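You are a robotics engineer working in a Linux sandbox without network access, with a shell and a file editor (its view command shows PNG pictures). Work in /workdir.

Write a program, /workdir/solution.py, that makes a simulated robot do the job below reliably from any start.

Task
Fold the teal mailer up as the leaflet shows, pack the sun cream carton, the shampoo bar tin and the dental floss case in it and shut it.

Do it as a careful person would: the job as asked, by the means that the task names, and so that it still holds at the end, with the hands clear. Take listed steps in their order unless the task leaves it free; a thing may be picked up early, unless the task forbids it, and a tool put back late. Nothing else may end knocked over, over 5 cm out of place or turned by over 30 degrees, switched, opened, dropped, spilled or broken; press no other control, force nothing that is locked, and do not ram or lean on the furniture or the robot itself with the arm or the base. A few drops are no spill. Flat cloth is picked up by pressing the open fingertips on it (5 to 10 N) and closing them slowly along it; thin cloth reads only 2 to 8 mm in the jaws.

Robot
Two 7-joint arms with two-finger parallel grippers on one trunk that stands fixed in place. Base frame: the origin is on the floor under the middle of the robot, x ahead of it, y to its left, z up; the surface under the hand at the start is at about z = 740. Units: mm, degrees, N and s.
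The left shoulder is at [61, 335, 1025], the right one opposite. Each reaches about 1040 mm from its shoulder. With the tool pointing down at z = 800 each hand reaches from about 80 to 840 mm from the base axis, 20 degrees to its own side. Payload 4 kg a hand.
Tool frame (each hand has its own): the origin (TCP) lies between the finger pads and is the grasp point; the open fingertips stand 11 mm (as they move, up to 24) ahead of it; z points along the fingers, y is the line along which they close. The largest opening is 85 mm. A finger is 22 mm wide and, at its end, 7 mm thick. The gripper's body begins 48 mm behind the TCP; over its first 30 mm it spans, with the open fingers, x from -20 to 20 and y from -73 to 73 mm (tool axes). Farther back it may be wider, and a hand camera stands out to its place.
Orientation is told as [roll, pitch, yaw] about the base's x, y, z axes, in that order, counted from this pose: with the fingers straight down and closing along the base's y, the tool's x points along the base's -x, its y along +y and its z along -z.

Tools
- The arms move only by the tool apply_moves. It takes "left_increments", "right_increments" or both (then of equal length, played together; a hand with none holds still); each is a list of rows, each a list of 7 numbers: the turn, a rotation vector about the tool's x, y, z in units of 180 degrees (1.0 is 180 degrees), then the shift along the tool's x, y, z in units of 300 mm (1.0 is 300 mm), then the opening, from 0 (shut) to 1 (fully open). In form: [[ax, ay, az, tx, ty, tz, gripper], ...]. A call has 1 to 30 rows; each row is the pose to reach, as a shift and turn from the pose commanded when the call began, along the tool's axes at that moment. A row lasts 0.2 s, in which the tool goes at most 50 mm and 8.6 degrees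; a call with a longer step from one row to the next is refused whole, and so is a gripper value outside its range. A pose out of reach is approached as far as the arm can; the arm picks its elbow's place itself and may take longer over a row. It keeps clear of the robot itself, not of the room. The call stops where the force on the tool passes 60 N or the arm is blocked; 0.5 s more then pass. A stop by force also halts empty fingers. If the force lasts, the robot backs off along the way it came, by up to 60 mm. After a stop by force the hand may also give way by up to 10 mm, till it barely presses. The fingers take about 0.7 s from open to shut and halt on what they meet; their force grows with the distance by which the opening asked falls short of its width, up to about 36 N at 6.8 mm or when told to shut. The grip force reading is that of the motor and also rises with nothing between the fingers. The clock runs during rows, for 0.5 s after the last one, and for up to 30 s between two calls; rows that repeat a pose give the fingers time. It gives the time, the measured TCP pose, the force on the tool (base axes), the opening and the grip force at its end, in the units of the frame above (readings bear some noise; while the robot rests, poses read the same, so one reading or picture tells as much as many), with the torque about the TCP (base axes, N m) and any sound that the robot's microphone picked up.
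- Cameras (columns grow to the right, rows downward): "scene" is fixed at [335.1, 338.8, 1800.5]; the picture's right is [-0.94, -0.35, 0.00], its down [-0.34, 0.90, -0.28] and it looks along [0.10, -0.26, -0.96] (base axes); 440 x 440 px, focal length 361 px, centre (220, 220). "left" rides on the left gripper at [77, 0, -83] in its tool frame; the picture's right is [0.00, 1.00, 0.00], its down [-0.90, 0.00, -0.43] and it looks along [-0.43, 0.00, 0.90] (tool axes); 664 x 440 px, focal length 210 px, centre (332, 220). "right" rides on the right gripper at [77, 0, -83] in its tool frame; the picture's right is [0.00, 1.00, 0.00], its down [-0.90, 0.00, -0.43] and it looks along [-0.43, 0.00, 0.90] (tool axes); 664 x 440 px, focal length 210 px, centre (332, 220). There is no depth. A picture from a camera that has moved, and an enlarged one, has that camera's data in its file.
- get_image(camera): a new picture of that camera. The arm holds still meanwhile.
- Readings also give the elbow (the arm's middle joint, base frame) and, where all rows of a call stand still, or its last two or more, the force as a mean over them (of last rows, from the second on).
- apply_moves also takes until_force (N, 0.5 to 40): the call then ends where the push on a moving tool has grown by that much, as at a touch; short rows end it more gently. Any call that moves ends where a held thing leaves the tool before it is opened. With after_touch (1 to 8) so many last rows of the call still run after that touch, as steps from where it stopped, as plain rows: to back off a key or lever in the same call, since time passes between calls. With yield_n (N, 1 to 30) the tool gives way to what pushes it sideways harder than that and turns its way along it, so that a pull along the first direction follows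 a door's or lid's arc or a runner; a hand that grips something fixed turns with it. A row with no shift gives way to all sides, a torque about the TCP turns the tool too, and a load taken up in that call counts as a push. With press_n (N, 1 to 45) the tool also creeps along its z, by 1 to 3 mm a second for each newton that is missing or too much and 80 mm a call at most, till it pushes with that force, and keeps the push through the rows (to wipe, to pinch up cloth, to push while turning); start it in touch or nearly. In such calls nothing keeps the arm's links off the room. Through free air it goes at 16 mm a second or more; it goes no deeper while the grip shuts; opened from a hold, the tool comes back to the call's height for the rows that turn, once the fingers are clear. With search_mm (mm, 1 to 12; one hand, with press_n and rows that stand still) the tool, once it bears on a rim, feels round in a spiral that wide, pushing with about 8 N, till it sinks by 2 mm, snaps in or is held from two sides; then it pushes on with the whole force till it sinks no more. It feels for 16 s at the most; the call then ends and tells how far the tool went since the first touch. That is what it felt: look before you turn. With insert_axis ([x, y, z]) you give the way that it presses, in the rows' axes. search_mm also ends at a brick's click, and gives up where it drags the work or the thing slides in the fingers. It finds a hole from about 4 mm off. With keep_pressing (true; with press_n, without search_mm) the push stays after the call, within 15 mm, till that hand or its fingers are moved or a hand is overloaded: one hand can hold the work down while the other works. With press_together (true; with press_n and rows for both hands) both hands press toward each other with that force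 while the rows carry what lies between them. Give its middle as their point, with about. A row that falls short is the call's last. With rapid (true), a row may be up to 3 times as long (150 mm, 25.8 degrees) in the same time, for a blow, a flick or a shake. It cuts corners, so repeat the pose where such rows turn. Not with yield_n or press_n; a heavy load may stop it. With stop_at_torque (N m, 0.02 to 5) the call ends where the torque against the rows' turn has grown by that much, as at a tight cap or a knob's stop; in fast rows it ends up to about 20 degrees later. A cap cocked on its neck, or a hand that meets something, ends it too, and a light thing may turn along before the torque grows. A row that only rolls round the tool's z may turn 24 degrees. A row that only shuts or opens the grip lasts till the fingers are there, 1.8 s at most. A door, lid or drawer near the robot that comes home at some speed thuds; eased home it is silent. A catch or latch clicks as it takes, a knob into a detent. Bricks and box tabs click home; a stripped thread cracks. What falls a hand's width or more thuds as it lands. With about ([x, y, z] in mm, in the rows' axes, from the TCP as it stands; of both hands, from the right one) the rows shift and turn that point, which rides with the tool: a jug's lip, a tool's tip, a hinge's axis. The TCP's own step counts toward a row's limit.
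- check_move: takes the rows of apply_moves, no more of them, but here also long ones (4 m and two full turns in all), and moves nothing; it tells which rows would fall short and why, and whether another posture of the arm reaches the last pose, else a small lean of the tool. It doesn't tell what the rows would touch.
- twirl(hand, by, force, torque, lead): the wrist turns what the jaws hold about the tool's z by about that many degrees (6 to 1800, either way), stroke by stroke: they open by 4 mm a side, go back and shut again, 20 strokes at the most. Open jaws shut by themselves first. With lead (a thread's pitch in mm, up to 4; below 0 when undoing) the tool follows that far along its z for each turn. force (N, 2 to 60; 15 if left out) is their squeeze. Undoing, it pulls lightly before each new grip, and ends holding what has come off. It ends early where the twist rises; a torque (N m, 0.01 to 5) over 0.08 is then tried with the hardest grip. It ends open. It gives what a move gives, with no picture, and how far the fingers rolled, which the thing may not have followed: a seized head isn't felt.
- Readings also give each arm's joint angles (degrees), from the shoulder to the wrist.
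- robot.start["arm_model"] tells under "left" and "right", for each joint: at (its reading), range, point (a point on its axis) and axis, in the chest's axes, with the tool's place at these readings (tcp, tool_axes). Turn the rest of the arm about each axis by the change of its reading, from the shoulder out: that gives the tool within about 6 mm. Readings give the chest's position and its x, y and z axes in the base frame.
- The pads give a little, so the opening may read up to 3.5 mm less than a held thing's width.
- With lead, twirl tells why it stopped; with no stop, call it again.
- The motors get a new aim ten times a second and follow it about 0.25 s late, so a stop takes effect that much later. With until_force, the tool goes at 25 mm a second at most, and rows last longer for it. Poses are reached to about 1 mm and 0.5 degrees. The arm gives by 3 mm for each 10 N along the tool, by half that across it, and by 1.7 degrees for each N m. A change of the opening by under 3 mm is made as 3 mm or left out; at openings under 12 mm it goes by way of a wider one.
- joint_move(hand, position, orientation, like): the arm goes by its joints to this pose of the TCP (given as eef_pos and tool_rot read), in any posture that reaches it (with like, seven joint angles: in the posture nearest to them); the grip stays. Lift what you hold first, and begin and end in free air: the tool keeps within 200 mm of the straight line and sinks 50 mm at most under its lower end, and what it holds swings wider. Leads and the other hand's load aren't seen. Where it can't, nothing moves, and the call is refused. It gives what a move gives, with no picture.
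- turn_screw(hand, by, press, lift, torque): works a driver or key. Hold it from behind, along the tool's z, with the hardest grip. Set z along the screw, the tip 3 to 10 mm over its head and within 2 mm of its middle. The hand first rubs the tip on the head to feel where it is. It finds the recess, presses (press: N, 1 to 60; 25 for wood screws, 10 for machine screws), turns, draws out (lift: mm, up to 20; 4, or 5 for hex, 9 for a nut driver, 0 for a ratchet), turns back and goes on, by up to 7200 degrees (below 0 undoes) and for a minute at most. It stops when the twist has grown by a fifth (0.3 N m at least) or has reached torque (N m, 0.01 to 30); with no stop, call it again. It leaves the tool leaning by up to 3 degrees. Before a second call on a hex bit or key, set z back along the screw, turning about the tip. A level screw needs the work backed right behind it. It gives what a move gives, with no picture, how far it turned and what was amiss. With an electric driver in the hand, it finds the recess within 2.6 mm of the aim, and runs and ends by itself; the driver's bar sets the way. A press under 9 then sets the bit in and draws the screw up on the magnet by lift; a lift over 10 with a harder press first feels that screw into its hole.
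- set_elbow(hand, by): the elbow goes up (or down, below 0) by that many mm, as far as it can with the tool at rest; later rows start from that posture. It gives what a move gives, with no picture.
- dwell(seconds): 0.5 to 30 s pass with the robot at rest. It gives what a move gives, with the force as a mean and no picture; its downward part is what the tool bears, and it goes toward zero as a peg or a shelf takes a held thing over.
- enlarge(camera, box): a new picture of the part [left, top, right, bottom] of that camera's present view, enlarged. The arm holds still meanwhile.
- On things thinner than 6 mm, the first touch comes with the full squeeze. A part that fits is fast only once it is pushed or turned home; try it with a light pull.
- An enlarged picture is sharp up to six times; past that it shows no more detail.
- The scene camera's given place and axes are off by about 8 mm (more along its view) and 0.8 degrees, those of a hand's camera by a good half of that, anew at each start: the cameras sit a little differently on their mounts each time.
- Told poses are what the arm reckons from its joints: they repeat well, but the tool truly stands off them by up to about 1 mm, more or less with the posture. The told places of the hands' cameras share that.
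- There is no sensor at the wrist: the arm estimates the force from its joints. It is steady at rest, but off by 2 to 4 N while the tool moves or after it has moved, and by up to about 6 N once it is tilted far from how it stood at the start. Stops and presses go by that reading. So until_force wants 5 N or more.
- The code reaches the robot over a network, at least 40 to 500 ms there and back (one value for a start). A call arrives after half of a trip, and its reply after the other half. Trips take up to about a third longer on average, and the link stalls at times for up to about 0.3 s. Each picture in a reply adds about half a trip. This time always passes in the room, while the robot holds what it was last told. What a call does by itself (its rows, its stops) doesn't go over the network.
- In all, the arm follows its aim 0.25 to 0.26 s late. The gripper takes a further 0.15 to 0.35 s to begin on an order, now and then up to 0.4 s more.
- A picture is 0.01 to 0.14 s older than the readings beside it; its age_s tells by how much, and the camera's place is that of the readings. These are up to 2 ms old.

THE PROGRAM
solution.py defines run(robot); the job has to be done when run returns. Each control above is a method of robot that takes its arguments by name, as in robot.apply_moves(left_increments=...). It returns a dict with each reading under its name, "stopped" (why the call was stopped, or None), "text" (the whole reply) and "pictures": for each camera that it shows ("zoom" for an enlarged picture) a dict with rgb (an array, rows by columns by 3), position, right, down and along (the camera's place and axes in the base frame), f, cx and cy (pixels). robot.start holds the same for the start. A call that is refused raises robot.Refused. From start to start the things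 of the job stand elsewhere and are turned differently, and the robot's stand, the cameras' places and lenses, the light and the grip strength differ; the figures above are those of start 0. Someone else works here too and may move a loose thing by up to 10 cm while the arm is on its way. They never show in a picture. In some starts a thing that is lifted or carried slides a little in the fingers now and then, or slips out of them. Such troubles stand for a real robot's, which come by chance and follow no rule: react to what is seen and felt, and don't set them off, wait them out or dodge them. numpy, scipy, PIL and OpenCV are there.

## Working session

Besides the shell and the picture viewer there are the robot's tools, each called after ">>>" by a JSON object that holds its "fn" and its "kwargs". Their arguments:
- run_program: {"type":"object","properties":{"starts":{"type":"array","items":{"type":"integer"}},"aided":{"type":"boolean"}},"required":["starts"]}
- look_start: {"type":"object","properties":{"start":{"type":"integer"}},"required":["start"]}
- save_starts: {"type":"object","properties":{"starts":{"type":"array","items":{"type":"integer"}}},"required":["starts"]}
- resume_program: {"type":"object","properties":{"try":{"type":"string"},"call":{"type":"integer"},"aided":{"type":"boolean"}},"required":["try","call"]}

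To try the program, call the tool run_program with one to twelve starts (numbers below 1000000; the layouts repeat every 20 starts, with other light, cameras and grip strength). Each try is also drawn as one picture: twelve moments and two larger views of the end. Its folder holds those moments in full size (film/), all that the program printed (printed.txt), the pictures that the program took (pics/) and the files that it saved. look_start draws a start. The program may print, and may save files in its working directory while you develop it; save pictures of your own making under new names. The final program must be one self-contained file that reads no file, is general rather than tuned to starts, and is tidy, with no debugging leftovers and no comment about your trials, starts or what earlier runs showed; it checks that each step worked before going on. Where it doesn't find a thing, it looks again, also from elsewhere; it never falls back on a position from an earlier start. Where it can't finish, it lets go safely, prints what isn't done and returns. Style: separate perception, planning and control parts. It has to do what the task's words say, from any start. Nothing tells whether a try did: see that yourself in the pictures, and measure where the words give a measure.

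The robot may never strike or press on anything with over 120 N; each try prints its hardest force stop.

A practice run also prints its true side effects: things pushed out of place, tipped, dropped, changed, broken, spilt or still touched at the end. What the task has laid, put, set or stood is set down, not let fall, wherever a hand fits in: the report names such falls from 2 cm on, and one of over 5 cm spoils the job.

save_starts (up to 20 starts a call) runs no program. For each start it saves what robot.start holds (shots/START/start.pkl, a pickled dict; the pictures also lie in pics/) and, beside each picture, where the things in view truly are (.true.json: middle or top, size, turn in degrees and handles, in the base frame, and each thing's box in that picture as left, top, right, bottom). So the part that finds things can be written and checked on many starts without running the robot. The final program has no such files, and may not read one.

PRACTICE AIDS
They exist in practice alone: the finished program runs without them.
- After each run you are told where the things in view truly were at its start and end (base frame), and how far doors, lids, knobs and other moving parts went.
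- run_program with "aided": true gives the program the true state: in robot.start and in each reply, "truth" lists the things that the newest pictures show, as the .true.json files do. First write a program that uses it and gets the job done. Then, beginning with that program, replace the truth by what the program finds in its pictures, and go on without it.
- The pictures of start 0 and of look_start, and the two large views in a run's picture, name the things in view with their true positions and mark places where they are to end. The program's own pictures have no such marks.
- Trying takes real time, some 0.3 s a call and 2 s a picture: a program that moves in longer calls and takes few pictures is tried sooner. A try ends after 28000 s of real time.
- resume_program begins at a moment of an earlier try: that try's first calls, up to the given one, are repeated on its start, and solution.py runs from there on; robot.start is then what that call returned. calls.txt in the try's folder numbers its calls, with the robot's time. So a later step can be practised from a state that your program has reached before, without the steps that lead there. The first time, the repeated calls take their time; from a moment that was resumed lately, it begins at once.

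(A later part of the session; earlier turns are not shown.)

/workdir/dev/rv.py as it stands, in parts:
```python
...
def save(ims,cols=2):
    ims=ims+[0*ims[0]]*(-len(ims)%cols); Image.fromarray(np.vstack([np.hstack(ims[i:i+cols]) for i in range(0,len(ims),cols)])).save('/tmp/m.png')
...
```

```bash
cd /workdir/src; cat e_job.py
```

```text
# ======================================================================================
# The job
# ======================================================================================

class Job:
    """The steps in the leaflet's order. Each one looks at what it did and tells whether it worked."""

    TRIES = 6
    WELL_SEEN = 0.45   # the support that a fit of the mailer needs

    def __init__(self, robot):
        self.robot = robot
        self.arms = Arms(robot)
        self.eyes = Eyes(self.arms)
        self.box = {}          # the mailer's state, as last seen
        self.holder = None     # the hand that holds its front wall
        self.table_edge = None
        self.items = {}        # the last sighting of each thing

    def steps(self):
        """Each step's name, its method and the creases that it bends."""
        steps = [("find the mailer", self.survey, []),
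                 ("fold up the front wall", self.fold_front, ["front"]),
                 ("fold up the back wall", self.fold_back, ["back", "lid"])]
        steps += [(f"fold in the {HAND[side]} ears", partial(self.fold_ears, side), ears(side)) for side in (LEFT, RIGHT)]
        for side in (RIGHT, LEFT):
            steps += [(f"crease the {HAND[side]} wall", partial(self.crease_wall, side), wall(side)),
                      (f"lock the {HAND[side]} wall", partial(self.lock_wall, side), wall(side))]
        steps += [("slide the mailer over for packing", self.make_ready, [])]
        steps += [(f"pack the {item.name}", partial(self.pack, item), []) for item in PLACES]
        steps += [("fold the tuck flap", self.fold_tuck, ["tuck"])]
        steps += [(f"fold in the {HAND[side]} wing", partial(self.fold_wing, side), [flap("wing", side)])
                  for side in (RIGHT, LEFT)]
        return steps + [("shut the lid", self.shut, ["lid", "tuck"])]

    def run(self):
        steps = self.steps()
        while steps and self.attempt(*steps[0]):
            steps.pop(0)
        if steps:
            self.back_off()
            print("Not done:", ", ".join(name for name, _, _ in steps))
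        else:
            print("The mailer is folded, packed and shut.")

    def attempt(self, name, step, creases):
        for again in range(self.TRIES):
            try:
                if again and self.box:
                    self.back_off()
                    self.look({crease: self.box.get(crease, 0) for crease in creases})
                if step():
                    return True
                print(f"Could not {name}: it does not look right")
            except Exception as trouble:   # a mishap, a refused call or a picture that no model fits
                print(f"Could not {name}: {trouble}")
        return False

    # ---- Looking ----------------------------------------------------------------------

    def look_around(self):
        """Views of the table's middle from all sides."""
        views = []
        for side in HAND:
            for way in [*SURVEY[side], HOME[side]]:
                self.arms.go(side, way)
                views.append(self.eyes.view(side))
        return views

    def survey(self):
        """Find the flat mailer and the table's edge, and calibrate the cameras on the mailer."""
        for side in HAND:
            self.arms.jump(side, HOME[side], HOME_POSTURE[side])
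        views = self.look_around()
        box, _ = find_mailer({}, views)
        if not box:
            return False
        box, mounts = calibrate(box, views)
        self.table_edge = find_table_edge(views, box["y"])
        if support(box, views) > 0.75 and self.table_edge:
            self.box, self.eyes.mounts = box, mounts
        return bool(self.box)

    def free_hands(self):
        return [side for side in HAND if side not in self.arms.loaded]

    def park(self, box=None):
        """Take the hands that hold nothing aside."""
        ways = {side: beside(side, box or self.box) for side in self.free_hands()}
        for side, way in ways.items():
            if not np.allclose(way.tool, self.arms.aim[side].tool, atol=[0.1, 0.1, 0.1, 25]):
                self.arms.go(side, way)
                self.arms.resync(side)
            if self.arms.twisted(side):
                self.arms.jump(side, way, HOME_POSTURE[side])

    def look(self, expected=None):
        """Update the mailer's state, given the angles that some creases are now expected to have."""
        expected = expected or {}
        guess = {**self.box, **expected}
        self.park()
        views = [self.eyes.view(side) for side in self.free_hands()]
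        box, share = fit_mailer(guess, views, expected)
        if share < self.WELL_SEEN:
            box, share = find_mailer(guess, views, expected)
        if share < self.WELL_SEEN and not self.arms.loaded:
            box, share = find_mailer(guess, self.look_around(), [*expected, "back", "lid"])
        if share < self.WELL_SEEN:
            raise Mishap("the mailer is not where or as it should be")
        self.box = {**box, **ear_angles(box, views)}
        return self.box

    # ---- Handling the mailer ----------------------------------------------------------

    def play(self, strokes):
        self.arms.play(strokes, frame_of(self.box))

    def grasp(self):
        """The holding hand's waypoint in the mailer's frame."""
        return moved(inverse(frame_of(self.box)), self.arms.aim[self.holder])

    def hold(self, side):
        if self.holder == side:
            return
        if self.holder:
            self.release()
            self.look()
        self.play([stroke(side, [backed(front_grasp(side), 90), front_grasp(side)], 45)])
        if not self.arms.grip(side, CARD):
            raise Mishap("the fingers missed the front wall")
        self.holder, self.box["front"] = side, 90

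    def release(self):
        side, self.holder = self.holder, None
        self.arms.let_go(side, 42)
        self.arms.go(side, backed(self.arms.aim[side], 90))

    def carry(self, side, x, y, yaw=0.0):
        """Slide the mailer to a place, and keep hold of it."""
        self.hold(side)
        grasp, goal = self.grasp(), {"x": x, "y": y, "yaw": yaw}
        self.park(goal)
        shares = np.linspace(0, 1, 2 + int(abs(yaw - self.box["yaw"]) / 15))[1:]
        path = [moved(frame_between(self.box, goal, share), grasp) for share in shares]
        self.arms.play([stroke(side, path, 20, settle=1)])
        self.box.update(goal)
        self.look()

    def set_down(self, side):
        """Lower what a hand holds until it rests on something."""
        if side == self.holder:
            self.arms.push(side, moved(frame_of(self.box), opened(front_grasp(side), None)), 8, 5)
        elif side in self.arms.loaded and self.arms.width(side) > 3 * CARD and self.arms.read(side, "finger_force") > 10:
            self.arms.push(side, raised(self.arms.aim[side], 4 - self.height(side)), 8, 4)

    def back_off(self):
        """Set down what is held, open the hands a little and draw them back and up, the holding one last."""
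        for side in sorted(HAND, key=lambda side: side == self.holder):
            self.arms.resync(side)
            if self.height(side) > 220:
                continue
            try:
                self.set_down(side)
                self.arms.let_go(side, min(OPEN, self.arms.width(side) + 20))
                self.arms.go(side, backed(self.arms.aim[side], 70))
                self.arms.go(side, raised(self.arms.aim[side], max(0, 240 - self.height(side))))
            except (Mishap, self.robot.Refused) as trouble:
                print(f"The {HAND[side]} hand is not clear: {trouble}")
        self.holder = None
        self.arms.loaded.clear()

    def height(self, side):
        return self.arms.aim[side].tool[2, 3] - TABLE

    # ---- Folding ----------------------------------------------------------------------

    def overhangs(self):
        x, wanted = apply(frame_of(self.box), LIFT_POINT)[0], overhanging_edge(self.table_edge)
        return x > NEAREST_EDGE and abs(x - wanted) < (self.table_edge - wanted) / 3 and abs(self.box["yaw"]) < 4

    def fold_front(self):
        self.look()
        for _ in range(4):
            if not self.overhangs():
                goal = dragged(self.box, self.table_edge)
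                self.arms.play(plan_drag(self.box, goal))
                self.box = goal
                self.look()
        overhang = self.table_edge - apply(frame_of(self.box), LIFT_POINT)[0]
        if not 6 < overhang < 45:
            raise Mishap("the blank does not overhang the table")
        ready, fold, leave = plan_front(overhang - FRONT_EDGE)
        self.play(ready)
        self.arms.press_down(LEFT, 32)
        self.play(fold)
        self.arms.wait(5)
        self.play(leave)
        return self.look({"front": 80})["front"] > 65

    def fold_back(self):
        self.carry(RIGHT, max(375, self.table_edge + 145), 260, 12)
        take, fold, leave = plan_back(self.grasp(), self.box)
        self.play(take)
        if not self.arms.grip(LEFT, CARD):
            raise Mishap("the fingers missed the wing")
        self.play(fold)
        self.arms.wait(5)
        self.arms.loaded.discard(LEFT)
        self.play(leave)
        return self.look({"back": 68, "lid": -20})["back"] > 55

    def fold_ears(self, side):
        """Fold in the ears that stand out, as even a little of that would jam the side wall."""
        def standing_out():
            return [end for end, ear in zip((1, -1), ears(side)) if self.box.get(ear, 0) < 81]

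        if standing_out():
            if side == RIGHT:
                self.carry(self.holder or LEFT, 440, 300)
            self.hold(-side)
            for end in standing_out():
                self.play(plan_ear(side, end))
            self.look(dict.fromkeys(ears(side), 85))
        return not standing_out()

    def crease_wall(self, side):
        outer, top, inner = wall(side)
        if self.box.get(outer, 0) < 25:
            if side == LEFT:
                self.carry(RIGHT, 440, 240)
            if not self.fold_ears(side):
                raise Mishap("an ear stands out")
            self.hold(-side)
            self.play(plan_crease_wall(side, self.grasp(), is_bent(side, self.box)))
            self.look({outer: 40, top: self.box.get(top, 0), inner: self.box.get(inner, 0)})
        return self.box[outer] >= 25

    def roll_wall(self, side):
        """The first wall also has to draw the back wall upright, for which the left hand steadies it."""
        if not self.crease_wall(side):
            raise Mishap("it lies flat")
        self.hold(RIGHT)
        roll = plan_roll(side, is_bent(side, self.box))
        if side == LEFT:
            self.play(roll)
        else:
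            press, let_go = plan_steady_ears(LEFT)
            self.play(press)
            self.release()
            self.play(roll + let_go)
            self.arms.go(LEFT, beside(LEFT, self.box))

    def lock_wall(self, side):
        clicks = self.arms.clicks
        if self.box[wall(side)[0]] < 80:
            self.roll_wall(side)
        for u in (WALL_U, -38, 30):
            self.play([stroke(side, [on_wall_top(side, u, 24)], settle=1), stroke(side, [on_wall_top(side, u, 4)])])
            self.arms.push(side, moved(frame_of(self.box), on_wall_top(side, u, -18)), 19, 1.0)
            self.play([stroke(side, [on_wall_top(side, u, 45)])])
            if self.arms.clicks - clicks >= 2:
                break
        box = self.look({**dict.fromkeys(wall(side), 90), "back": 88})
        return all(box[crease] > 75 for crease in wall(side))

    def fold_tuck(self):
        self.look()
        self.hold(LEFT)
        take, fold = plan_tuck(RIGHT)
        self.play(take)
        if not self.arms.grip(RIGHT, CARD):
            raise Mishap("the fingers missed the tuck flap")
        self.arms.loaded.discard(RIGHT)
        self.play(fold)
        return self.look({"tuck": 57})["tuck"] > 40

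    def fold_wing(self, side):
        self.hold(-side)
        self.play(plan_wing(side))
        self.release()   # a wing's angle shows only from the other side
        return self.look({flap("wing", side): 88})[flap("wing", side)] > 75

    def shut(self):
        if self.box["lid"] < 0:
            self.carry(RIGHT, 450, 140, 90)
            self.release()
            self.look()
        shut, leave = plan_shut()
        self.play(shut)
        self.arms.wait(5)
        self.play(leave)
        return self.look({"lid": 90, "tuck": 90, "left wing": 90, "right wing": 90})["lid"] > 84

    # ---- Packing ----------------------------------------------------------------------

    def make_ready(self):
        """Have the mailer stand free where the right hand reaches into it."""
        if self.holder or distance(self.box, PACKING_PLACE) > 25:
            self.carry(self.holder or LEFT, **PACKING_PLACE)
            self.release()
            self.look()
        return distance(self.box, PACKING_PLACE) <= 25

    def obstacles(self):
        return MAILER.border_points(MAILER.places(self.box))

    def travel(self, goal, step=45.0):
        """Take the right hand to a waypoint (base frame), clear of the mailer."""
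        self.arms.play([stroke(RIGHT, route(self.arms.aim[RIGHT], goal, self.obstacles()), step)])

    def sight_items(self):
        """Note every thing that the right hand sees on the table, and tell which these are."""
        view, found = self.eyes.view(RIGHT), set()
        for item in PLACES:
            for seen in sight_item(item, view):
                if seen.misfit < 0.38 and self.table_edge < seen.centre[0] < 800 and abs(seen.centre[1]) < 600:
                    self.items[item] = seen
                    found.add(item)
                    break
        return found

    def find(self, item):
        """Look for a thing from one place after another."""
        for way in [*ITEM_LOOKOUTS, over_mailer(self.box), over_mailer(self.box, 70)]:
            self.travel(way)
            if item in self.sight_items():
                return
        raise Mishap("it is nowhere to be seen")

    def choose_grasp(self, item):
        others = [outline_points(seen) for other, seen in self.items.items() if other != item]
        return choose_grasp(item, self.items[item], np.vstack([self.obstacles(), *others]))

    def locate(self, item):
        """Sight a thing from right above it or, where that shows only glare, from nearby."""
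        if item not in self.items:
            self.find(item)
        for _ in range(4):
            before = self.items[item]
            way = above(before, self.choose_grasp(item)[0], self.box)
            for aside in (0, 70):
                self.travel(moved(shift(0, -aside, 0), way))
                if item in self.sight_items():
                    break
            else:
                self.find(item)
            if np.linalg.norm(self.items[item].centre - before.centre) < 15:
                break
        return self.items[item]

    def pick(self, item):
        """Take a thing, once a last look from close by shows it still there; tells its width in the fingers."""
        for _ in range(3):
            seen = self.locate(item)
            camera, width = self.choose_grasp(item)
            way = item_grasp(seen.centre, TABLE + seen.floor, camera, width, 20)
            self.travel(opened(raised(way, 100), OPEN), 40)
            if item in self.sight_items() and np.linalg.norm(self.items[item].centre - seen.centre) < 10:
                break
        self.arms.play([stroke(RIGHT, [raised(way, seen.size[2] + 8)], settle=1)])
        if self.arms.push(RIGHT, way, 12, 5) or not self.arms.grip(RIGHT, width):
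            raise Mishap("the fingers missed it")
        self.arms.play([stroke(RIGHT, [opened(raised(way, OVER_WALL if self.at_mailer(item) else CARRY_HEIGHT), 0)], 20)])
        return width

    def at_mailer(self, item):
        u, v, _ = apply(inverse(frame_of(self.box)), [*self.items[item].centre, TABLE])
        return abs(u) < 160 and v > -190

    def follow_mailer(self):
        """Look at the mailer, but keep its old place unless it has clearly been moved."""
        before = self.box
        if distance(self.look(), before) < 8:
            self.box = before

    def pack(self, item):
        if not self.make_ready():
            raise Mishap("the mailer is out of reach")
        width = self.pick(item)
        outside, over, down = plan_place(item, width)
        if not self.at_mailer(item):
            self.travel(moved(frame_of(self.box), outside[0]), 30)
            self.follow_mailer()
            self.play([stroke(RIGHT, outside[1:])])
        self.play([stroke(RIGHT, [over])])
        self.arms.push(RIGHT, moved(frame_of(self.box), down), 10, 5)
        if not self.arms.has(RIGHT, width):
            raise Mishap("it slipped out of the fingers")
        if self.height(RIGHT) > down.tool[2, 3] + 25:
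            self.play([stroke(RIGHT, [raised(over, 25), raised(outside[1], 25), raised(outside[0], 25)])])
            raise Mishap("something is in its way")
        self.arms.let_go(RIGHT, width + 10)
        self.play([stroke(RIGHT, [opened(raised(down, 200), None)], 40)])
        centre = apply(frame_of(self.box), [*PLACES[item], 0])[:2]
        self.items[item] = Sighting(centre, self.box["yaw"], self.items[item].size, CARD, 0)
        self.arms.go(RIGHT, over_mailer(self.box))
        return covers_card(self.items[item], self.eyes.view(RIGHT))


def run(robot):
    Job(robot).run()
```

```bash
cd /workdir/dev; cat mk.py; echo ------; cat tail.py; echo -----; cat ed.py; echo; cat lg; cat sm; echo ----; cat rs.py
```

```text
import sys,glob,pickle,ast,time
# mk.py [final] [stop=NAME] [from=RUN:NAME] [norec] [extra.py]
src=''.join(open(f).read() for f in sorted(glob.glob('/workdir/src/[a-e]_*.py')))
if 'final' not in sys.argv:
    src+=open('/workdir/dev/tail.py').read()
    for a in sys.argv[1:]:
        if a.startswith('stop='): src+='STOP=%r\n'%a[5:]
        if a=='norec': src+='REC=False\n'
        if a.endswith('.py'): src+=open('/workdir/dev/'+a).read()
        if a.startswith('from='):
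            r,n=a[5:].split(':'); d=glob.glob('/workdir/runs/%s*'%r)[0]; S=pickle.load(open(d+'/states.pkl','rb')); k=[k for k in S if n in k][0]
            src+='RESUME=%r\n'%((k,)+S[k],); print('resume',d.split('/')[-1],S[k][0])
ast.parse(src); open('/workdir/solution.py','w').write(src); print(time.strftime('%T'),src.count('\n'),'lines')
------


# ---------------- dev tail
import pickle, sys, time
SH={'teal mailer back wall':'back','teal mailer front wall':'front','teal mailer lid':'lid','teal mailer tuck flap':'tuck'}
for _s in ('left','right'):
    for _n in ('back ear','front ear','outer wall','wall top','inner wall'): SH['teal mailer %s %s'%(_s,_n)]=_s+' '+_n
    SH['teal mailer %s lid wing'%_s]=_s+' wing'
def short(n): return n[0].upper() if ' ' not in n else n[0]+{'back ear':'BE','front ear':'FE','outer wall':'O','wall top':'W','inner wall':'I','wing':'G'}[n.split(' ',1)[1]]
def P(*a):
    with open('log.txt','a') as f: print(*a,file=f)
def I(v): return '['+' '.join('%d'%round(x) for x in v)+']'
class Spy:
    def __init__(s,r): s.r=r; s.start=r.start; s.Refused=r.Refused; s.T={}; s.n=0; s.note(r.start)
    def note(s,r):
        for t in r.get('truth') or []: s.T[t['name']]=t
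    def __getattr__(s,n):
        def f(**k):
            r=getattr(s.r,n)(**k); s.n+=1; s.note(r); return r
        return f
    def state(s):
        m=s.T.get('teal mailer')
        if not m: return None
        return dict(x=m['centre'][0],y=m['centre'][1],yaw=wrap(m['yaw']+90),tilt=m['tilt'],**{SH[n]:t['now'] for n,t in s.T.items() if n in SH})
RESUME=None
def run(robot):
    spy=Spy(robot); job=Job(spy); arms=job.arms; last={}; rec=[]; cur=[]; states={}
    def caller():
        f=sys._getframe(2); names=[]
        while f:
            n=f.f_code.co_name
            if isinstance(f.f_locals.get('self'),Job) and n not in('play','run','attempt','<lambda>'): names.append(n)
            f=f.f_back
        return names[0] if names else ''
    send=arms._send
    def _send(rows,**o):
        st=send(rows,**o); F=inverse(frame_of(job.box)) if job.box else np.eye(4); out=[]
        for s in rows[0]:
            e=np.linalg.norm(difference(rows[-1][s].tool,arms.tool(s))[0]); q=arms.read(s,'joint angles')
            out.append('%s%s F%s w%.0f%s%s'%(HAND[s][0].upper(),I(apply(F@arms.tool(s),tip_reach(min(85,arms.width(s)))*W)),I(F[:3,:3]@arms.read(s,'wrist_force')),arms.width(s),' e%.0f'%e if e>4 else '',' q'+I(q) if (np.array([175,126,175,145,175,117,175])-np.abs(q)).min()<3 or arms.twisted(s) else ''))
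        t=spy.state()
        if t and job.box:
            t['pos']=I([*apply(F,[t['x'],t['y'],TABLE])[:2],wrap(t['yaw']-job.box['yaw']),t['tilt']])
            for k,v in t.items():
                if k in PANELS and abs(v-last.get(k,0))>=2: out.append('%s=%.0f'%(short(k),v)); last[k]=v
            if caller() in('roll_wall',): out.append('bf%.1f/%.1f'%(t.get('back',0),t.get('front',0)))
            if t['pos']!=last.get('pos'): out.append(t['pos']); last['pos']=t['pos']
        if RIGHT in arms.loaded and arms.width(RIGHT)>10:
            for n,t in spy.T.items():
                if any(k in n for k in('tin','floss','carton')):
                    o=apply(inverse(arms.tool(RIGHT)),t['centre'])
                    if np.linalg.norm(o)<60: out.append('inhand%s t%s'%(I(o),t.get('tilt')))
        P('%d %s'%(spy.n,caller()),*out,arms.reading.get('heard') or '',(st or '')[:75]); return st
    arms._send=_send
    view=job.eyes.view
    def _view(s):
        pic=arms.picture; got=[]
        arms.picture=lambda s:(got.append(pic(s)),got[0])[1]
        v=view(s); arms.picture=pic
        cur.append(dict(side=s,pic=dict(got[0]),free=np.packbits(v.free),mount=job.eyes.mounts[s],truth=dict(spy.T),n=spy.n)); return v
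    job.eyes.view=_view
    def spied(fn):
        def f(state,views,doubtful=(),*a,**k):
            t0=time.process_time(); b,sh=fn(state,views,doubtful,*a,**k); t=spy.state()
            if sys._getframe(1).f_code.co_name=='find_mailer': return b,sh
            rec.append(dict(tag=caller(),guess=dict(state),doubtful=list(doubtful),views=cur[-len(views):],truth=t,holder=job.holder,fit=dict(b),aim=[arms.aim[s].tool for s in HAND]))
            if t and 'x' in b:
                F=inverse(frame_of(t)); e=apply(F,[b['x'],b['y'],TABLE])
                P('%d LOOK %s %d: s%.2f err[%.1f %.1f %.1f]'%(spy.n,fn.__name__[:4],len(views),sh,e[0],e[1],wrap(b['yaw']-t['yaw'])),*['%s=%.0f/%.0f'%(short(k),b.get(k,0),t[k]) for k in PANELS if k in t and (k in doubtful or abs(b.get(k,0)-t[k])>5)],'%.1fs'%(time.process_time()-t0))
            else: P('%d LOOK %s %d: s%.2f'%(spy.n,fn.__name__[:4],len(views),sh),I([b.get(k,0) for k in('x','y','yaw')]),*['%s=%.0f'%(short(k),b.get(k,0)) for k in doubtful])
            return b,sh
        return f
    g=globals(); keep={k:g[k] for k in('fit_mailer','find_mailer')}
    for k in keep: g[k]=spied(keep[k])
    keep['ear_angles']=ea=g['ear_angles']
    def _ea(b,v):
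        r=ea(b,v); t=spy.state() or {}
        if r: P('   EARS',*['%s=%.0f/%.0f'%(short(k),a,t.get(k,0)) for k,a in r.items()])
        return r
    g['ear_angles']=_ea
    sight=job.sight_items
    def _sight(*a,**k):
        r=sight(*a,**k); rec.append(dict(tag='items',views=cur[-1:]))
        P('%d SEE'%spy.n,*['%s m%.2f %s h%.0f f%d'%(i.name[:5],job.items[i].misfit,I(job.items[i].centre-(spy.T[i.name]['centre'][:2] if i.name in spy.T else 0)),job.items[i].heading,job.items[i].floor) for i in r]); return r
    job.sight_items=_sight
    att=job.attempt
    def _att(name,*a):
        if STOP and name.startswith(STOP): raise SystemExit
        states[name]=(spy.n,pickle.dumps(dict(job={k:v for k,v in vars(job).items() if k in('box','holder','table_edge')},mounts=job.eyes.mounts,aim={s:tuple(w) for s,w in arms.aim.items()},loaded=arms.loaded),0))
        pickle.dump(states,open('states.pkl','wb'))
        P('==',name,'call',spy.n,'t=%.0f'%arms.reading['t'],'edge',job.table_edge and round(job.table_edge)); return att(name,*a)
    job.attempt=_att
    if RESUME:
        name,spy.n,d=RESUME; d=pickle.loads(d); vars(job).update(d['job']); job.eyes.mounts=d['mounts']; arms.aim={s:Way(*w) for s,w in d['aim'].items()}; arms.loaded=d['loaded']
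        all_=job.steps(); job.steps=lambda:all_[[n[0] for n in all_].index(name):]
    pr=print
    g['print']=lambda *a,**k:(pr(*a,**k) if k else (pr(*a),P('!!',*a)))
    try: job.run()
    except SystemExit: pass
    finally:
        g.update(keep); del g['print']
        P('== end t=%.0f'%arms.reading['t'],spy.state() and ' '.join('%s=%.0f'%(short(k),v) for k,v in spy.state().items() if k in PANELS),*[n[:5]+I(apply(inverse(frame_of(spy.state())),t['centre'])) for n,t in spy.T.items() if spy.state() and any(k in n for k in('tin','floss','carton'))])
        if REC: pickle.dump(rec,open('rec.pkl','wb'))
STOP=None; REC=True
-----
def sub(f,a,b,count=1):
    p='/workdir/src/'+[n for n in('a_geometry.py','b_perception.py','c_plan.py','d_control.py','e_job.py') if n[0]==f][0]; s=open(p).read()
    assert a in s,('missing',a[:60]); assert count==0 or s.count(a)==count,('count',s.count(a),a[:60]); open(p,'w').write(s.replace(a,b))
def cut(f,a,b,new):
    p='/workdir/src/'+[n for n in('a_geometry.py','b_perception.py','c_plan.py','d_control.py','e_job.py') if n[0]==f][0]; s=open(p).read()
    i=s.index(a); j=s.index(b,i+1) if b else len(s); open(p,'w').write(s[:i]+new+s[j:])

#!/bin/bash
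# lg RUN [regex]
for d in /workdir/runs/$1*; do echo "## $(basename $d)"; grep -E "${2:-LOOK|SEE|== end|!!|stopped}" $d/log.txt | cut -c1-${W:-160}; done
#!/bin/bash
# short summary of a run
for d in /workdir/runs/$1*; do echo "$(basename $d): $(grep -h '^== end' $d/log.txt | cut -c8-220)"; grep -h '^!!\|thud\|passed its limit\|blocked' $d/log.txt | cut -c1-170; done
----
import sys,glob,re
# roll statistics: per stroke (outer, top, inner) angles and hand v relative to the true box
for pat in sys.argv[1:]:
  for d in sorted(glob.glob('/workdir/runs/%s*'%pat)):
    L=open(d+'/log.txt').read().split('\n'); st={}; pos=[0,0]; err=[0,0]; out={}; cur=None; clicks={}
    for l in L:
        if l.startswith('== lock the'): cur=l.split()[3][0]; out[cur]=[]; clicks[cur]=0; continue
        if l.startswith('==') or l.startswith('!!'): cur=None
        if ' LOOK ' in l or 'EARS' in l: continue
        for k,v in re.findall(r'\b([lr][OWI])=(-?\d+)',l): st[k]=int(v)
        m=re.search(r' \[(-?\d+) (-?\d+) (-?\d+) (\d+)\]',l)
        if m: pos=[int(m.group(1)),int(m.group(2))]
        if cur: clicks[cur]+=l.count('click')
        m=re.match(r'\d+ roll_wall ([LR])\[(-?\d+) (-?\d+) (-?\d+)\]',l)
        if cur and m and m.group(1).lower()==cur: out[cur].append((abs(int(m.group(3))-pos[1]),int(m.group(4)),st.get(cur+'O',0),st.get(cur+'W',0),st.get(cur+'I',0)))
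    print(d.split('/')[-1][:3]+d.split('start')[1].rjust(3),*[s+' '+' '.join('%d:%d/%d'%(o[0],o[3],o[4]) for o in out[s][2:5])+' >%d/%d/%d c%d |'%(*out[s][9][2:],clicks[s]) if len(out[s])>9 else s+' '+' '.join('%d:%d/%d'%(o[0],o[3],o[4]) for o in out[s][2:5])+' --' for s in out])
```

```bash
cd /workdir/runs; grep -n "" 048_start38/log.txt | cut -c1-260 | head -70
```

```text
1:== lock the right wall call 99 t=209 edge 312
2:100 release L[-67 41 37] F[0 1 0] w42 F=83 lFE=87 lBE=85 B=66 rFE=87 rBE=86 rO=41 [-1 0 0 0]  
3:101 release L[-67 74 121] F[0 1 0] w42  
4:102 park L[0 243 233] F[-1 4 -1] w85  
5:104 LOOK fit_ 2: s0.94 err[0.0 0.4 0.2] 0.1s
6:   EARS lBE=86/85 lFE=88/87 rBE=86/86 rFE=88/87
7:105 hold R[-67 -41 39] F[0 1 0] w51 L=-21 [0 0 0 0]  
8:106 hold R[-67 -40 36] F[1 0 2] w3 F=90  
9:107 roll_wall L[26 107 85] F[0 1 2] w77 bf65.3/89.8  
10:108 roll_wall L[-1 107 70] F[-2 1 7] w74 B=89 bf88.7/90.5  
11:109 release R[-67 -40 37] F[1 0 0] w42  
12:110 release R[-67 -73 120] F[1 -1 1] w42  
13:111 roll_wall R[-9 -218 57] F[2 0 1] w0 bf88.5/91.0  
14:112 roll_wall R[-9 -114 123] F[1 -1 2] w0 rFE=90 rI=4 rBE=89 rO=87 rW=4 bf88.5/91.0  
15:113 roll_wall R[-9 -99 96] F[0 -2 2] w55 lFE=92 lBE=88 rI=13 rO=90 rW=32 bf88.5/91.0 [0 2 0 0]  
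16:114 roll_wall R[-9 -86 68] F[0 0 2] w62 rW=77 bf88.5/91.0  
17:115 roll_wall R[-9 -87 48] F[1 0 4] w49 rI=23 rW=98 bf88.5/91.0  
18:116 roll_wall R[-10 -94 6] F[0 1 2] w38 rI=62 bf88.5/91.0  
19:117 roll_wall R[-9 -99 8] F[-1 1 4] w26 lFE=88 lBE=84 rI=79 rW=87 bf88.5/91.0 [0 -1 0 0]  
20:118 roll_wall R[-9 -105 7] F[0 1 6] w9 lFE=84 rI=108 rW=72 bf88.5/91.0 [1 1 0 0]  
21:119 roll_wall R[-9 -105 9] F[-1 0 1] w42 rI=99 rW=80 bf88.5/90.9 click, click 
22:120 roll_wall R[-9 -106 99] F[0 0 0] w42 bf88.5/90.9  
23:121 roll_wall L[0 104 71] F[-1 2 6] w76 lFE=90 lBE=88 bf88.5/90.9  
24:122 roll_wall L[-1 103 161] F[-1 0 0] w75 lFE=88 lBE=85 bf88.5/90.9 [1 0 0 0]  
25:123 roll_wall L[1 242 235] F[0 4 0] w85 bf88.7/90.9  
26:124 lock_wall R[-9 -104 100] F[0 -1 -1] w0  
27:125 lock_wall R[-8 -104 81] F[0 -1 1] w0  
28:126 lock_wall R[-8 -103 76] F[1 -2 2] w0 e18 rI=92 rW=87 [1 1 0 0]  stopped in row 18 (right hand): the force on the tool changed by as much as
29:127 lock_wall R[-9 -105 120] F[0 -1 0] w0  
30:128 park R[-1 -242 234] F[2 2 1] w85  
31:130 LOOK fit_ 2: s0.91 err[-0.8 -0.5 0.1] B=89/89 rO=89/90 rW=90/87 rI=90/92 0.3s
32:   EARS lBE=86/85 lFE=90/88
33:== end t=270 F=91 lFE=88 lO=0 lBE=85 B=89 rFE=90 lW=1 rI=92 lI=1 rBE=90 rO=90 rW=87 lG=1 rG=1 L=-21 T=-0 sun c[36 -443 16] shamp[116 -430 15] denta[201 -449 14]
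```

```bash
cd /workdir/runs; grep -n "" 047_start38/log.txt | sed -n '/lock the right wall/,$p' | cut -c1-230 | head -90; cd ../dev; python3 rs.py 043 047
```

```text
98:== lock the right wall call 99 t=209 edge 312
99:100 release L[-67 41 37] F[0 1 0] w42 F=83 [-1 0 0 0]  
100:101 release L[-67 74 121] F[1 1 0] w42  
101:102 park L[0 242 234] F[0 2 -1] w85  
102:104 LOOK fit_ 2: s0.94 err[0.2 0.2 0.2] 0.1s
103:   EARS lBE=86/85 lFE=88/87 rBE=86/86 rFE=88/87
104:105 hold R[-68 -41 37] F[1 0 0] w51 [0 0 0 0]  
105:106 hold R[-67 -39 34] F[0 0 1] w3 F=90  
106:107 roll_wall L[26 107 84] F[-1 1 1] w77  
107:108 roll_wall L[-1 108 70] F[-3 1 5] w76 B=89 [-1 0 0 0]  
108:109 release R[-68 -39 36] F[0 0 0] w42  
109:110 release R[-67 -74 120] F[2 0 1] w42  
110:111 roll_wall R[-9 -218 57] F[2 1 1] w0  
111:112 roll_wall R[-9 -115 123] F[1 -1 0] w0 rBE=89 rO=86 rW=4 rFE=90 rI=4 [0 0 0 0]  
112:113 roll_wall R[-9 -99 96] F[1 -3 2] w55 rO=90 lBE=88 rW=34 lFE=91 rI=13 [-1 1 0 1]  
113:114 roll_wall R[-8 -87 69] F[1 -2 4] w62 rW=67 rI=21 [-1 1 0 0]  
114:115 roll_wall R[-9 -87 48] F[-1 0 3] w49 rW=70 rI=53  
115:116 roll_wall R[-9 -94 7] F[0 1 3] w38 rW=76 rI=84  
116:117 roll_wall R[-9 -99 7] F[-1 2 0] w26 rI=92  
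117:118 roll_wall R[-9 -106 8] F[0 -1 3] w9 lBE=82 rW=70 lFE=85 rI=111 [-1 -1 0 0]  
118:119 roll_wall R[-9 -105 9] F[0 0 1] w42 rI=97  
119:120 roll_wall R[-8 -105 100] F[0 -1 1] w42 rBE=86 rO=50 lBE=79 rW=42 lFE=83 rI=59 [0 -4 0 0]  
120:121 roll_wall L[0 105 70] F[-1 3 7] w76 lBE=82 lFE=87 [0 -5 0 0]  
121:122 roll_wall L[0 104 160] F[0 1 1] w75 B=73 F=83 rFE=87  
122:123 roll_wall L[1 242 232] F[0 3 -1] w83  
123:124 lock_wall R[-8 -104 99] F[-1 -1 -1] w0  
124:125 lock_wall R[-9 -103 84] F[0 -1 7] w0 e4 rBE=88 rW=45 rI=66  
125:126 lock_wall R[-9 -95 83] F[0 -1 4] w0 e26 rBE=100 rO=56  stopped in row 21 (right hand): the force on the tool changed by as much as
126:127 lock_wall R[-7 -104 120] F[0 0 0] w0 rBE=86 rO=51 rW=42 rI=59  
127:128 lock_wall R[-38 -104 99] F[1 0 0] w0  
128:129 lock_wall R[-38 -102 84] F[-1 0 8] w0 e5 rBE=90 rW=45 rI=66  
129:130 lock_wall R[-38 -95 82] F[1 -2 3] w0 e26 rBE=102 rO=58 rW=43 rI=69  stopped in row 20 (right hand): the force on the tool changed by as much as
130:131 lock_wall R[-38 -104 120] F[0 -1 -1] w0 rBE=86 rO=51 rI=59  
131:132 lock_wall R[30 -104 99] F[0 0 1] w0  
132:133 lock_wall R[31 -102 84] F[0 1 8] w0 e4 rBE=89 rW=45 rI=66  
133:134 lock_wall R[31 -95 82] F[1 -1 2] w0 e26 rBE=102 rO=57 rI=68  stopped in row 22 (right hand): the force on the tool changed by as much as
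134:135 lock_wall R[30 -104 120] F[0 1 0] w0 rBE=86 rO=51 rW=42 rI=59  
135:136 park R[0 -242 234] F[1 1 0] w85  
136:138 LOOK fit_ 2: s0.90 err[-0.0 -0.2 0.5] B=73/73 rO=53/51 rW=64/42 rI=73/59 0.2s
137:   EARS lBE=84/83 lFE=88/87
138:!! Could not lock the right wall: it does not look right
139:140 LOOK fit_ 2: s0.87 err[0.2 -0.2 0.5] rO=53/51 rW=55/42 rI=71/59 0.2s
140:   EARS lBE=84/83 lFE=88/87
141:141 hold R[-68 -40 38] F[1 0 1] w51 [0 0 -1 0]  
142:142 hold R[-68 -39 35] F[1 -1 0] w3 F=90 [-1 0 -1 0]  
143:143 roll_wall L[26 106 84] F[-1 1 2] w76  
144:144 roll_wall L[1 107 71] F[-1 1 4] w76  
145:145 release R[-68 -40 37] F[1 -1 0] w42  
146:146 release R[-68 -73 121] F[0 1 -1] w42 B=88  
147:147 roll_wall R[-9 -149 52] F[2 -1 2] w60  
148:148 roll_wall R[-9 -92 78] F[1 -2 1] w60 q[5 70 -71 95 -106 -30 84] rBE=89 rO=82 rFE=89  
149:149 roll_wall R[-10 -86 68] F[1 -3 2] w62 q[19 69 -70 77 -117 -56 92] [-2 1 -1 0]  
150:150 roll_wall R[-9 -87 47] F[0 -2 1] w50 q[27 70 -66 66 -120 -68 95] rO=85 rW=52 rI=74  
151:151 roll_wall R[-10 -93 9] F[0 3 4] w38 q[31 73 -64 62 -119 -71 95] rO=89 rW=64 rI=94  
152:152 roll_wall R[-10 -98 7] F[-1 2 0] w26 q[32 73 -63 61 -119 -73 96] lBE=80 rI=103 [-2 -1 -1 0]  
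153:153 roll_wall R[-9 -104 6] F[0 2 1] w9 q[34 74 -62 58 -120 -77 97] rW=70 rI=110 [-2 1 -1 0]  
154:154 roll_wall R[-10 -105 9] F[0 0 1] w42 q[34 74 -62 58 -120 -77 97] [-2 0 -1 0]  
155:155 roll_wall R[-10 -105 100] F[0 -1 0] w42 q[34 68 -65 53 -123 -85 100]  
156:156 roll_wall L[0 105 71] F[-1 2 6] w76 lBE=85 lFE=91  
157:157 roll_wall L[0 103 162] F[-2 0 0] w76 lFE=88  
158:158 roll_wall L[2 241 233] F[1 3 0] w83 B=83  
159:159 lock_wall R[-9 -104 100] F[0 -1 0] w0 q[34 67 -65 52 -124 -86 100]  
160:160 lock_wall R[-9 -104 80] F[-1 -2 1] w0 q[34 69 -64 54 -123 -84 99]  
161:161 lock_wall R[-9 -104 79] F[-1 -2 4] w0 e21 q[34 69 -64 54 -123 -84 99] F=84 rW=54 rI=65 [-2 1 -1 0]  stopped in row 15 (right hand): the force on the tool changed by as much as
162:162 lock_wall R[-9 -104 119] F[1 -1 0] w0 q[35 66 -65 51 -124 -88 101] B=73 rBE=85 rO=51 rW=42 rFE=87 [-2 2 -1 0]  
163:163 lock_wall R[-38 -105 99] F[0 1 1] w0 q[34 66 -65 58 -124 -84 95]  
164:164 lock_wall R[-39 -103 82] F[-1 -2 8] w0 q[34 67 -65 60 -123 -82 94] rI=68  
165:165 lock_wall R[-39 -98 82] F[0 -2 4] w0 e24 q[34 67 -65 60 -122 -80 94] rBE=95 rO=54  stopped in row 18 (right hand): the force on the tool changed by as much as
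166:166 lock_wall R[-37 -104 120] F[0 -1 -1] w0 q[35 65 -66 56 -124 -86 96] rBE=86 rO=51 rI=65  
167:167 lock_wall R[30 -105 99] F[-1 0 1] w0 q[35 70 -64 44 -122 -89 107]  
168:168 lock_wall R[30 -103 82] F[-1 -1 6] w0 q[35 71 -64 45 -122 -87 106] rI=68  
169:169 lock_wall R[30 -99 82] F[-1 -1 3] w0 e24 q[35 71 -64 46 -122 -85 105] rBE=95 rO=54 [-1 2 -1 0]  stopped in row 19 (right hand): the force on the tool changed by as much as
170:170 lock_wall R[30 -103 120] F[0 -1 0] w0 q[36 68 -65 42 -123 -91 108] rBE=86 rO=51 rI=65  
171:171 park R[-2 -242 233] F[1 -1 2] w85 q[-14 94 -124 108 -94 -73 176]  
172:174 LOOK fit_ 2: s0.84 err[-0.5 -0.6 0.5] B=73/73 rO=95/51 rW=91/42 rI=90/65 0.2s
173:   EARS lBE=86/85 lFE=88/87
174:== crease the left wall call 174 t=358 edge 312
175:175 hold R[-66 -40 40] F[1 0 1] w51 [0 1 -1 0]  
176:176 hold R[-66 -39 36] F[1 -1 0] w3 F=90  
177:177 park L[4 184 233] F[1 4 0] w83  
178:178 carry R[-64 -97 36] F[0 -1 0] w3 B=69 [3 -57 -1 0]  
179:179 LOOK fit_ 1: s0.91 err[1.2 -0.6 0.5] rO=93/51 rW=91/42 rI=90/65 0.1s
180:   EARS lBE=88/85 lFE=90/87
181:180 crease_wall L[-8 294 74] F[0 4 -1] w0 [-1 1 0 0]  
182:181 crease_wall R[-68 -46 47] F[1 0 0] w3 [-1 -1 0 10]  
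183:182 crease_wall L[-7 217 46] F[1 9 0] w0 lO=3 [-1 -5 0 9]  
184:183 crease_wall R[-69 -38 36] F[0 -2 2] w3 lO=24 lI=5 lW=6 [-1 1 0 0]  
185:184 crease_wall L[-8 115 124] F[0 3 0] w0 lBE=88 lO=85 [-1 0 0 0]  
186:185 crease_wall L[-7 290 170] F[0 4 0] w0 B=67 lBE=85 lI=1 lW=1 [-1 1 0 0]  
187:186 park L[2 242 233] F[1 4 0] w85 lO=38  
043 16 r 101:32/13 90:68/20 90:78/46 >90/76/104 c2 | l 98:32/14 84:74/14 85:100/17 >90/79/101 c2 |
043 20 r 97:33/13 85:76/13 86:98/19 >90/79/101 c2 | l 98:32/13 86:74/13 86:98/19 >90/78/101 c2 |
043 21 r 99:32/14 88:74/14 89:99/19 >90/78/102 c2 | l 98:33/13 85:74/13 87:99/20 >90/79/100 c2 |
043 22 r 100:32/13 87:76/13 88:98/21 >90/78/102 c2 | l 98:32/13 85:73/13 85:99/17 >90/78/101 c2 |
043 23 r 100:30/12 88:74/12 90:98/21 >90/78/102 c2 | l 97:33/13 84:73/13 86:100/17 >90/79/100 c2 |
043 24 r 103:30/13 91:76/13 92:98/23 >90/79/101 c2 | l 97:32/13 84:74/13 85:98/20 >90/78/101 c2 |
043 25 r 98:35/12 84:76/12 86:99/19 -- l 99:31/13 85:76/10 87:98/21 >90/78/101 c2 |
043 27 r 99:31/13 87:74/11 88:99/19 >90/78/101 c2 | l 98:33/13 87:75/13 86:98/21 >90/79/101 c2 |
043 28 r 100:32/13 87:75/11 88:99/20 >90/79/100 c2 | l 99:32/13 86:74/13 87:99/19 >90/78/101 c2 |
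043 29 r 98:33/13 87:75/13 88:99/21 >90/78/101 c2 | l 97:34/13 85:75/13 87:99/20 >90/79/101 c2 |
047 30 r 98:33/13 86:76/11 88:98/22 >90/78/101 c2 | l 98:32/14 84:74/14 85:100/16 >90/79/101 c2 |
047 31 r 101:31/13 90:75/13 90:98/22 >90/78/101 c2 | l 98:32/13 85:74/13 86:99/19 >90/78/101 c2 |
047 32 r 99:32/13 88:76/13 88:99/21 >90/79/100 c2 | l 97:32/13 84:74/13 87:99/18 >90/79/101 c2 |
047 33 r 98:33/13 86:76/11 87:98/21 >90/78/101 c2 | l 97:32/14 85:73/14 86:100/16 >90/78/101 c2 |
047 34 r 99:31/14 90:73/14 89:98/21 >90/79/101 c2 | l 98:33/13 85:74/13 86:100/18 >90/78/101 c2 |
047 35 r 99:33/12 86:75/12 87:98/21 >90/78/101 c2 | l 98:33/13 85:75/13 87:99/19 >90/78/101 c2 |
047 36 r 102:30/13 90:76/13 91:98/23 >90/78/101 c2 | l 97:34/13 85:76/13 87:99/20 >90/78/101 c2 |
047 37 r 97:35/13 86:77/11 87:98/22 >90/78/101 c2 | l 98:34/13 84:75/13 85:100/18 >90/79/100 c2 |
047 38 r 100:34/13 88:67/21 88:70/53 >50/42/59 c0 | l 98:32/14 86:27/64 84:6/97 --
047 39 r 99:31/14 87:75/14 87:98/18 >90/78/102 c2 | l 97:33/13 85:76/10 86:99/20 >90/78/101 c2 |
```

```bash
cd /workdir; cat > solution.py <<'EOF'
def show(r):
    print(' '.join('%s=%.1f'%(t['name'][12:],t['now']) for t in r.get('truth') or [] if 'now' in t))
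    print([ (t['centre'],t['yaw'],t['tilt']) for t in r.get('truth') or [] if t['name']=='teal mailer'])
def run(robot):
    show(robot.start)
    r=robot.get_image(camera='right'); show(r)
    r=robot.get_image(camera='left'); show(r)
    r=robot.get_image(camera='scene'); show(r)
EOF
cat runs/047_start38/calls.txt | sed -n 105,118p | cut -c1-200
```

```text
105 217.4 s apply_moves
106 219.4 s apply_moves
107 221.9 s apply_moves
108 225.0 s apply_moves
109 226.9 s apply_moves
110 228.1 s apply_moves
111 233.1 s apply_moves
112 237.2 s apply_moves
113 238.9 s apply_moves
114 240.4 s apply_moves
115 241.9 s apply_moves
116 244.1 s apply_moves
117 246.2 s apply_moves
118 248.0 s apply_moves
```

>>> {"fn": "resume_program", "kwargs": {"try": "047_start38", "call": 114, "aided": true}}

```text
start 38: the program ran to its end; ended at 241 s after 3 calls; force stops 0; side effects: post box left front ear is still touched; post box left back ear is still touched; post box right inner is still touched; picture: runs/049_start38/film.png
truly, at the start (base frame, mm): teal mailer middle [443.0, 238.0, 741.0], turned -85.0 degrees; sun cream carton middle [475.0, -141.0, 756.0], turned -86.0 degrees; teal mailer inside top [447.0, 238.0, 743.0], turned -85.0 degrees; shampoo bar tin middle [555.0, -128.0, 755.0], turned -97.0 degrees; dental floss case middle [640.0, -147.0, 754.0], turned -83.0 degrees; teal mailer back wall middle [546.0, 248.0, 741.0], turned to -0.0 degrees (shut 90.0, open 0.0); toiletry board middle [560.0, -140.0, 745.0], turned -89.0 degrees; teal mailer right back ear middle [557.0, 113.0, 741.0], turned to 0.0 degrees (shut 90.0, open 0.0); teal mailer right outer wall middle [457.0, 93.0, 741.0], turned to 0.0 degrees (shut 90.0, open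 0.0); teal mailer front wall middle [341.0, 228.0, 741.0], turned to 0.0 degrees (shut 90.0, open 0.0); teal mailer lid middle [646.0, 257.0, 741.0], turned to 0.0 degrees (shut 90.0, open 0.0); teal mailer left back ear middle [531.0, 382.0, 741.0], turned to 0.0 degrees (shut 90.0, open 0.0); teal mailer left outer wall middle [429.0, 382.0, 741.0], turned to 0.0 degrees (shut 90.0, open 0.0); teal mailer right wall top middle [461.0, 54.0, 741.0], turned to 0.0 degrees (shut 90.0, open 0.0); teal mailer right lid wing middle [659.0, 133.0, 741.0], turned to 0.0 degrees (shut 90.0, open 0.0); teal mailer right front ear middle [355.0, 94.0, 741.0], turned to -0.0 degrees (shut 90.0, open 0.0)
truly, at the end (base frame, mm): teal mailer middle [437.0, 302.0, 741.0], turned -90.0 degrees; sun cream carton middle [475.0, -141.0, 756.0], turned -86.0 degrees; teal mailer inside top [441.0, 302.0, 743.0], turned -90.0 degrees; shampoo bar tin middle [555.0, -128.0, 755.0], turned -97.0 degrees; dental floss case middle [640.0, -147.0, 754.0], turned -83.0 degrees; teal mailer right wall top middle [437.0, 198.0, 816.0], turned to 68.1 degrees (shut 90.0, open 0.0); teal mailer right inner wall middle [437.0, 237.0, 818.0], turned to 20.7 degrees (shut 90.0, open 0.0); teal mailer right outer wall middle [437.0, 194.0, 778.0], turned to 90.1 degrees (shut 90.0, open 0.0); teal mailer left back ear middle [475.0, 409.0, 777.0], turned to 87.2 degrees (shut 90.0, open 0.0); teal mailer left front ear middle [402.0, 407.0, 776.0], turned to 90.0 degrees (shut 90.0, open 0.0); teal mailer right back ear middle [474.0, 197.0, 777.0], turned to 89.7 degrees (shut 90.0, open 0.0); teal mailer left outer wall middle [437.0, 447.0, 742.0], turned to 0.5 degrees (shut 90.0, open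 0.0); teal mailer left lid wing middle [530.0, 427.0, 875.0], turned to 1.0 degrees (shut 90.0, open 0.0); teal mailer left wall top middle [437.0, 487.0, 742.0], turned to 0.9 degrees (shut 90.0, open 0.0); teal mailer right lid wing middle [530.0, 178.0, 876.0], turned to 1.0 degrees (shut 90.0, open 0.0); teal mailer front wall middle [371.0, 303.0, 778.0], turned to 91.2 degrees (shut 90.0, open 0.0)
truly, parts that move: teal mailer back wall turns from 90 (shut) to 0 (open) degrees: -0 at the start, -0 to 88.8 on the way, 88.6 at the end; teal mailer right back ear turns from 90 (shut) to 0 (open) degrees: 0 at the start, 0 to 90 on the way, 89.7 at the end; teal mailer right outer wall turns from 90 (shut) to 0 (open) degrees: 0 at the start, 0 to 90.3 on the way, 90.1 at the end; teal mailer front wall turns from 90 (shut) to 0 (open) degrees: 0 at the start, 0 to 91.2 on the way, 91.2 at the end; teal mailer lid turns from 90 (shut) to 0 (open) degrees: 0 at the start, -20.7 to 0 on the way, -20.7 at the end; teal mailer left back ear turns from 90 (shut) to 0 (open) degrees: 0 at the start, 0 to 87.7 on the way, 87.2 at the end; teal mailer left outer wall turns from 90 (shut) to 0 (open) degrees: 0 at the start, 0 to 1 on the way, 0.5 at the end; teal mailer right wall top turns from 90 (shut) to 0 (open) degrees: 0 at the start, 0 to 68.1 on the way, 68.1 at the end
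right wall top=67.3 right inner wall=20.7 right outer wall=90.2 right front ear=89.8 left back ear=87.2 left front ear=90.0 right back ear=89.8 left outer wall=0.5 left lid wing=1.0 left wall top=0.9 right lid wing=1.0 front wall=91.2
[([437.0, 302.0, 741.0], -90.0, 0)]
right wall top=67.5 right inner wall=20.7 right outer wall=90.2 right front ear=89.8 left back ear=87.2 left front ear=90.0 right back ear=89.8 left outer wall=0.5 left lid wing=1.0 left wall top=0.9 right lid wing=1.0 front wall=91.2
[([437.0, 302.0, 741.0], -90.0, 0)]
right wall top=67.7 right inner wall=20.7 right outer wall=90.2 right front ear=89.8 left back ear=87.2 left front ear=90.0 right back ear=89.8 left outer wall=0.5 left lid wing=1.0 left wall top=0.9 right lid wing=1.0 front wall=91.2
[([437.0, 302.0, 741.0], -90.0, 0)]
right wall top=67.9 right inner wall=20.7 right outer wall=90.1 left back ear=87.2 left front ear=90.0 right back ear=89.8 left outer wall=0.5 left lid wing=1.0 left wall top=0.9 right lid wing=1.0 front wall=91.2
[([437.0, 302.0, 741.0], -90.0, 0)]
```

```bash
cd /workdir/runs/049_start38; ls . pics film; python3 -c "
from PIL import Image
import glob
fs=sorted(glob.glob('pics/*.png')); print(fs)
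ims=[Image.open(f).convert('RGB') for f in fs[-3:]]
W=sum(i.width for i in ims); m=Image.new('RGB',(W,440)); x=0
for i in ims: m.paste(i,(x,0)); x+=i.width
m.save('/tmp/m.png')"
```

```text
.:
calls.txt
film
film.png
pics
printed.txt
solution.py

film:
00_209s.png
01_209s.png
02_222s.png
03_222s.png
04_222s.png
05_237s.png
06_237s.png
07_241s.png
08_241s.png
09_241s.png
10_241s.png
11_241s.png

pics:
147_right.json
147_right.png
148_left.json
148_left.png
149_scene.json
149_scene.png
['pics/147_right.png', 'pics/148_left.png', 'pics/149_scene.png']
```

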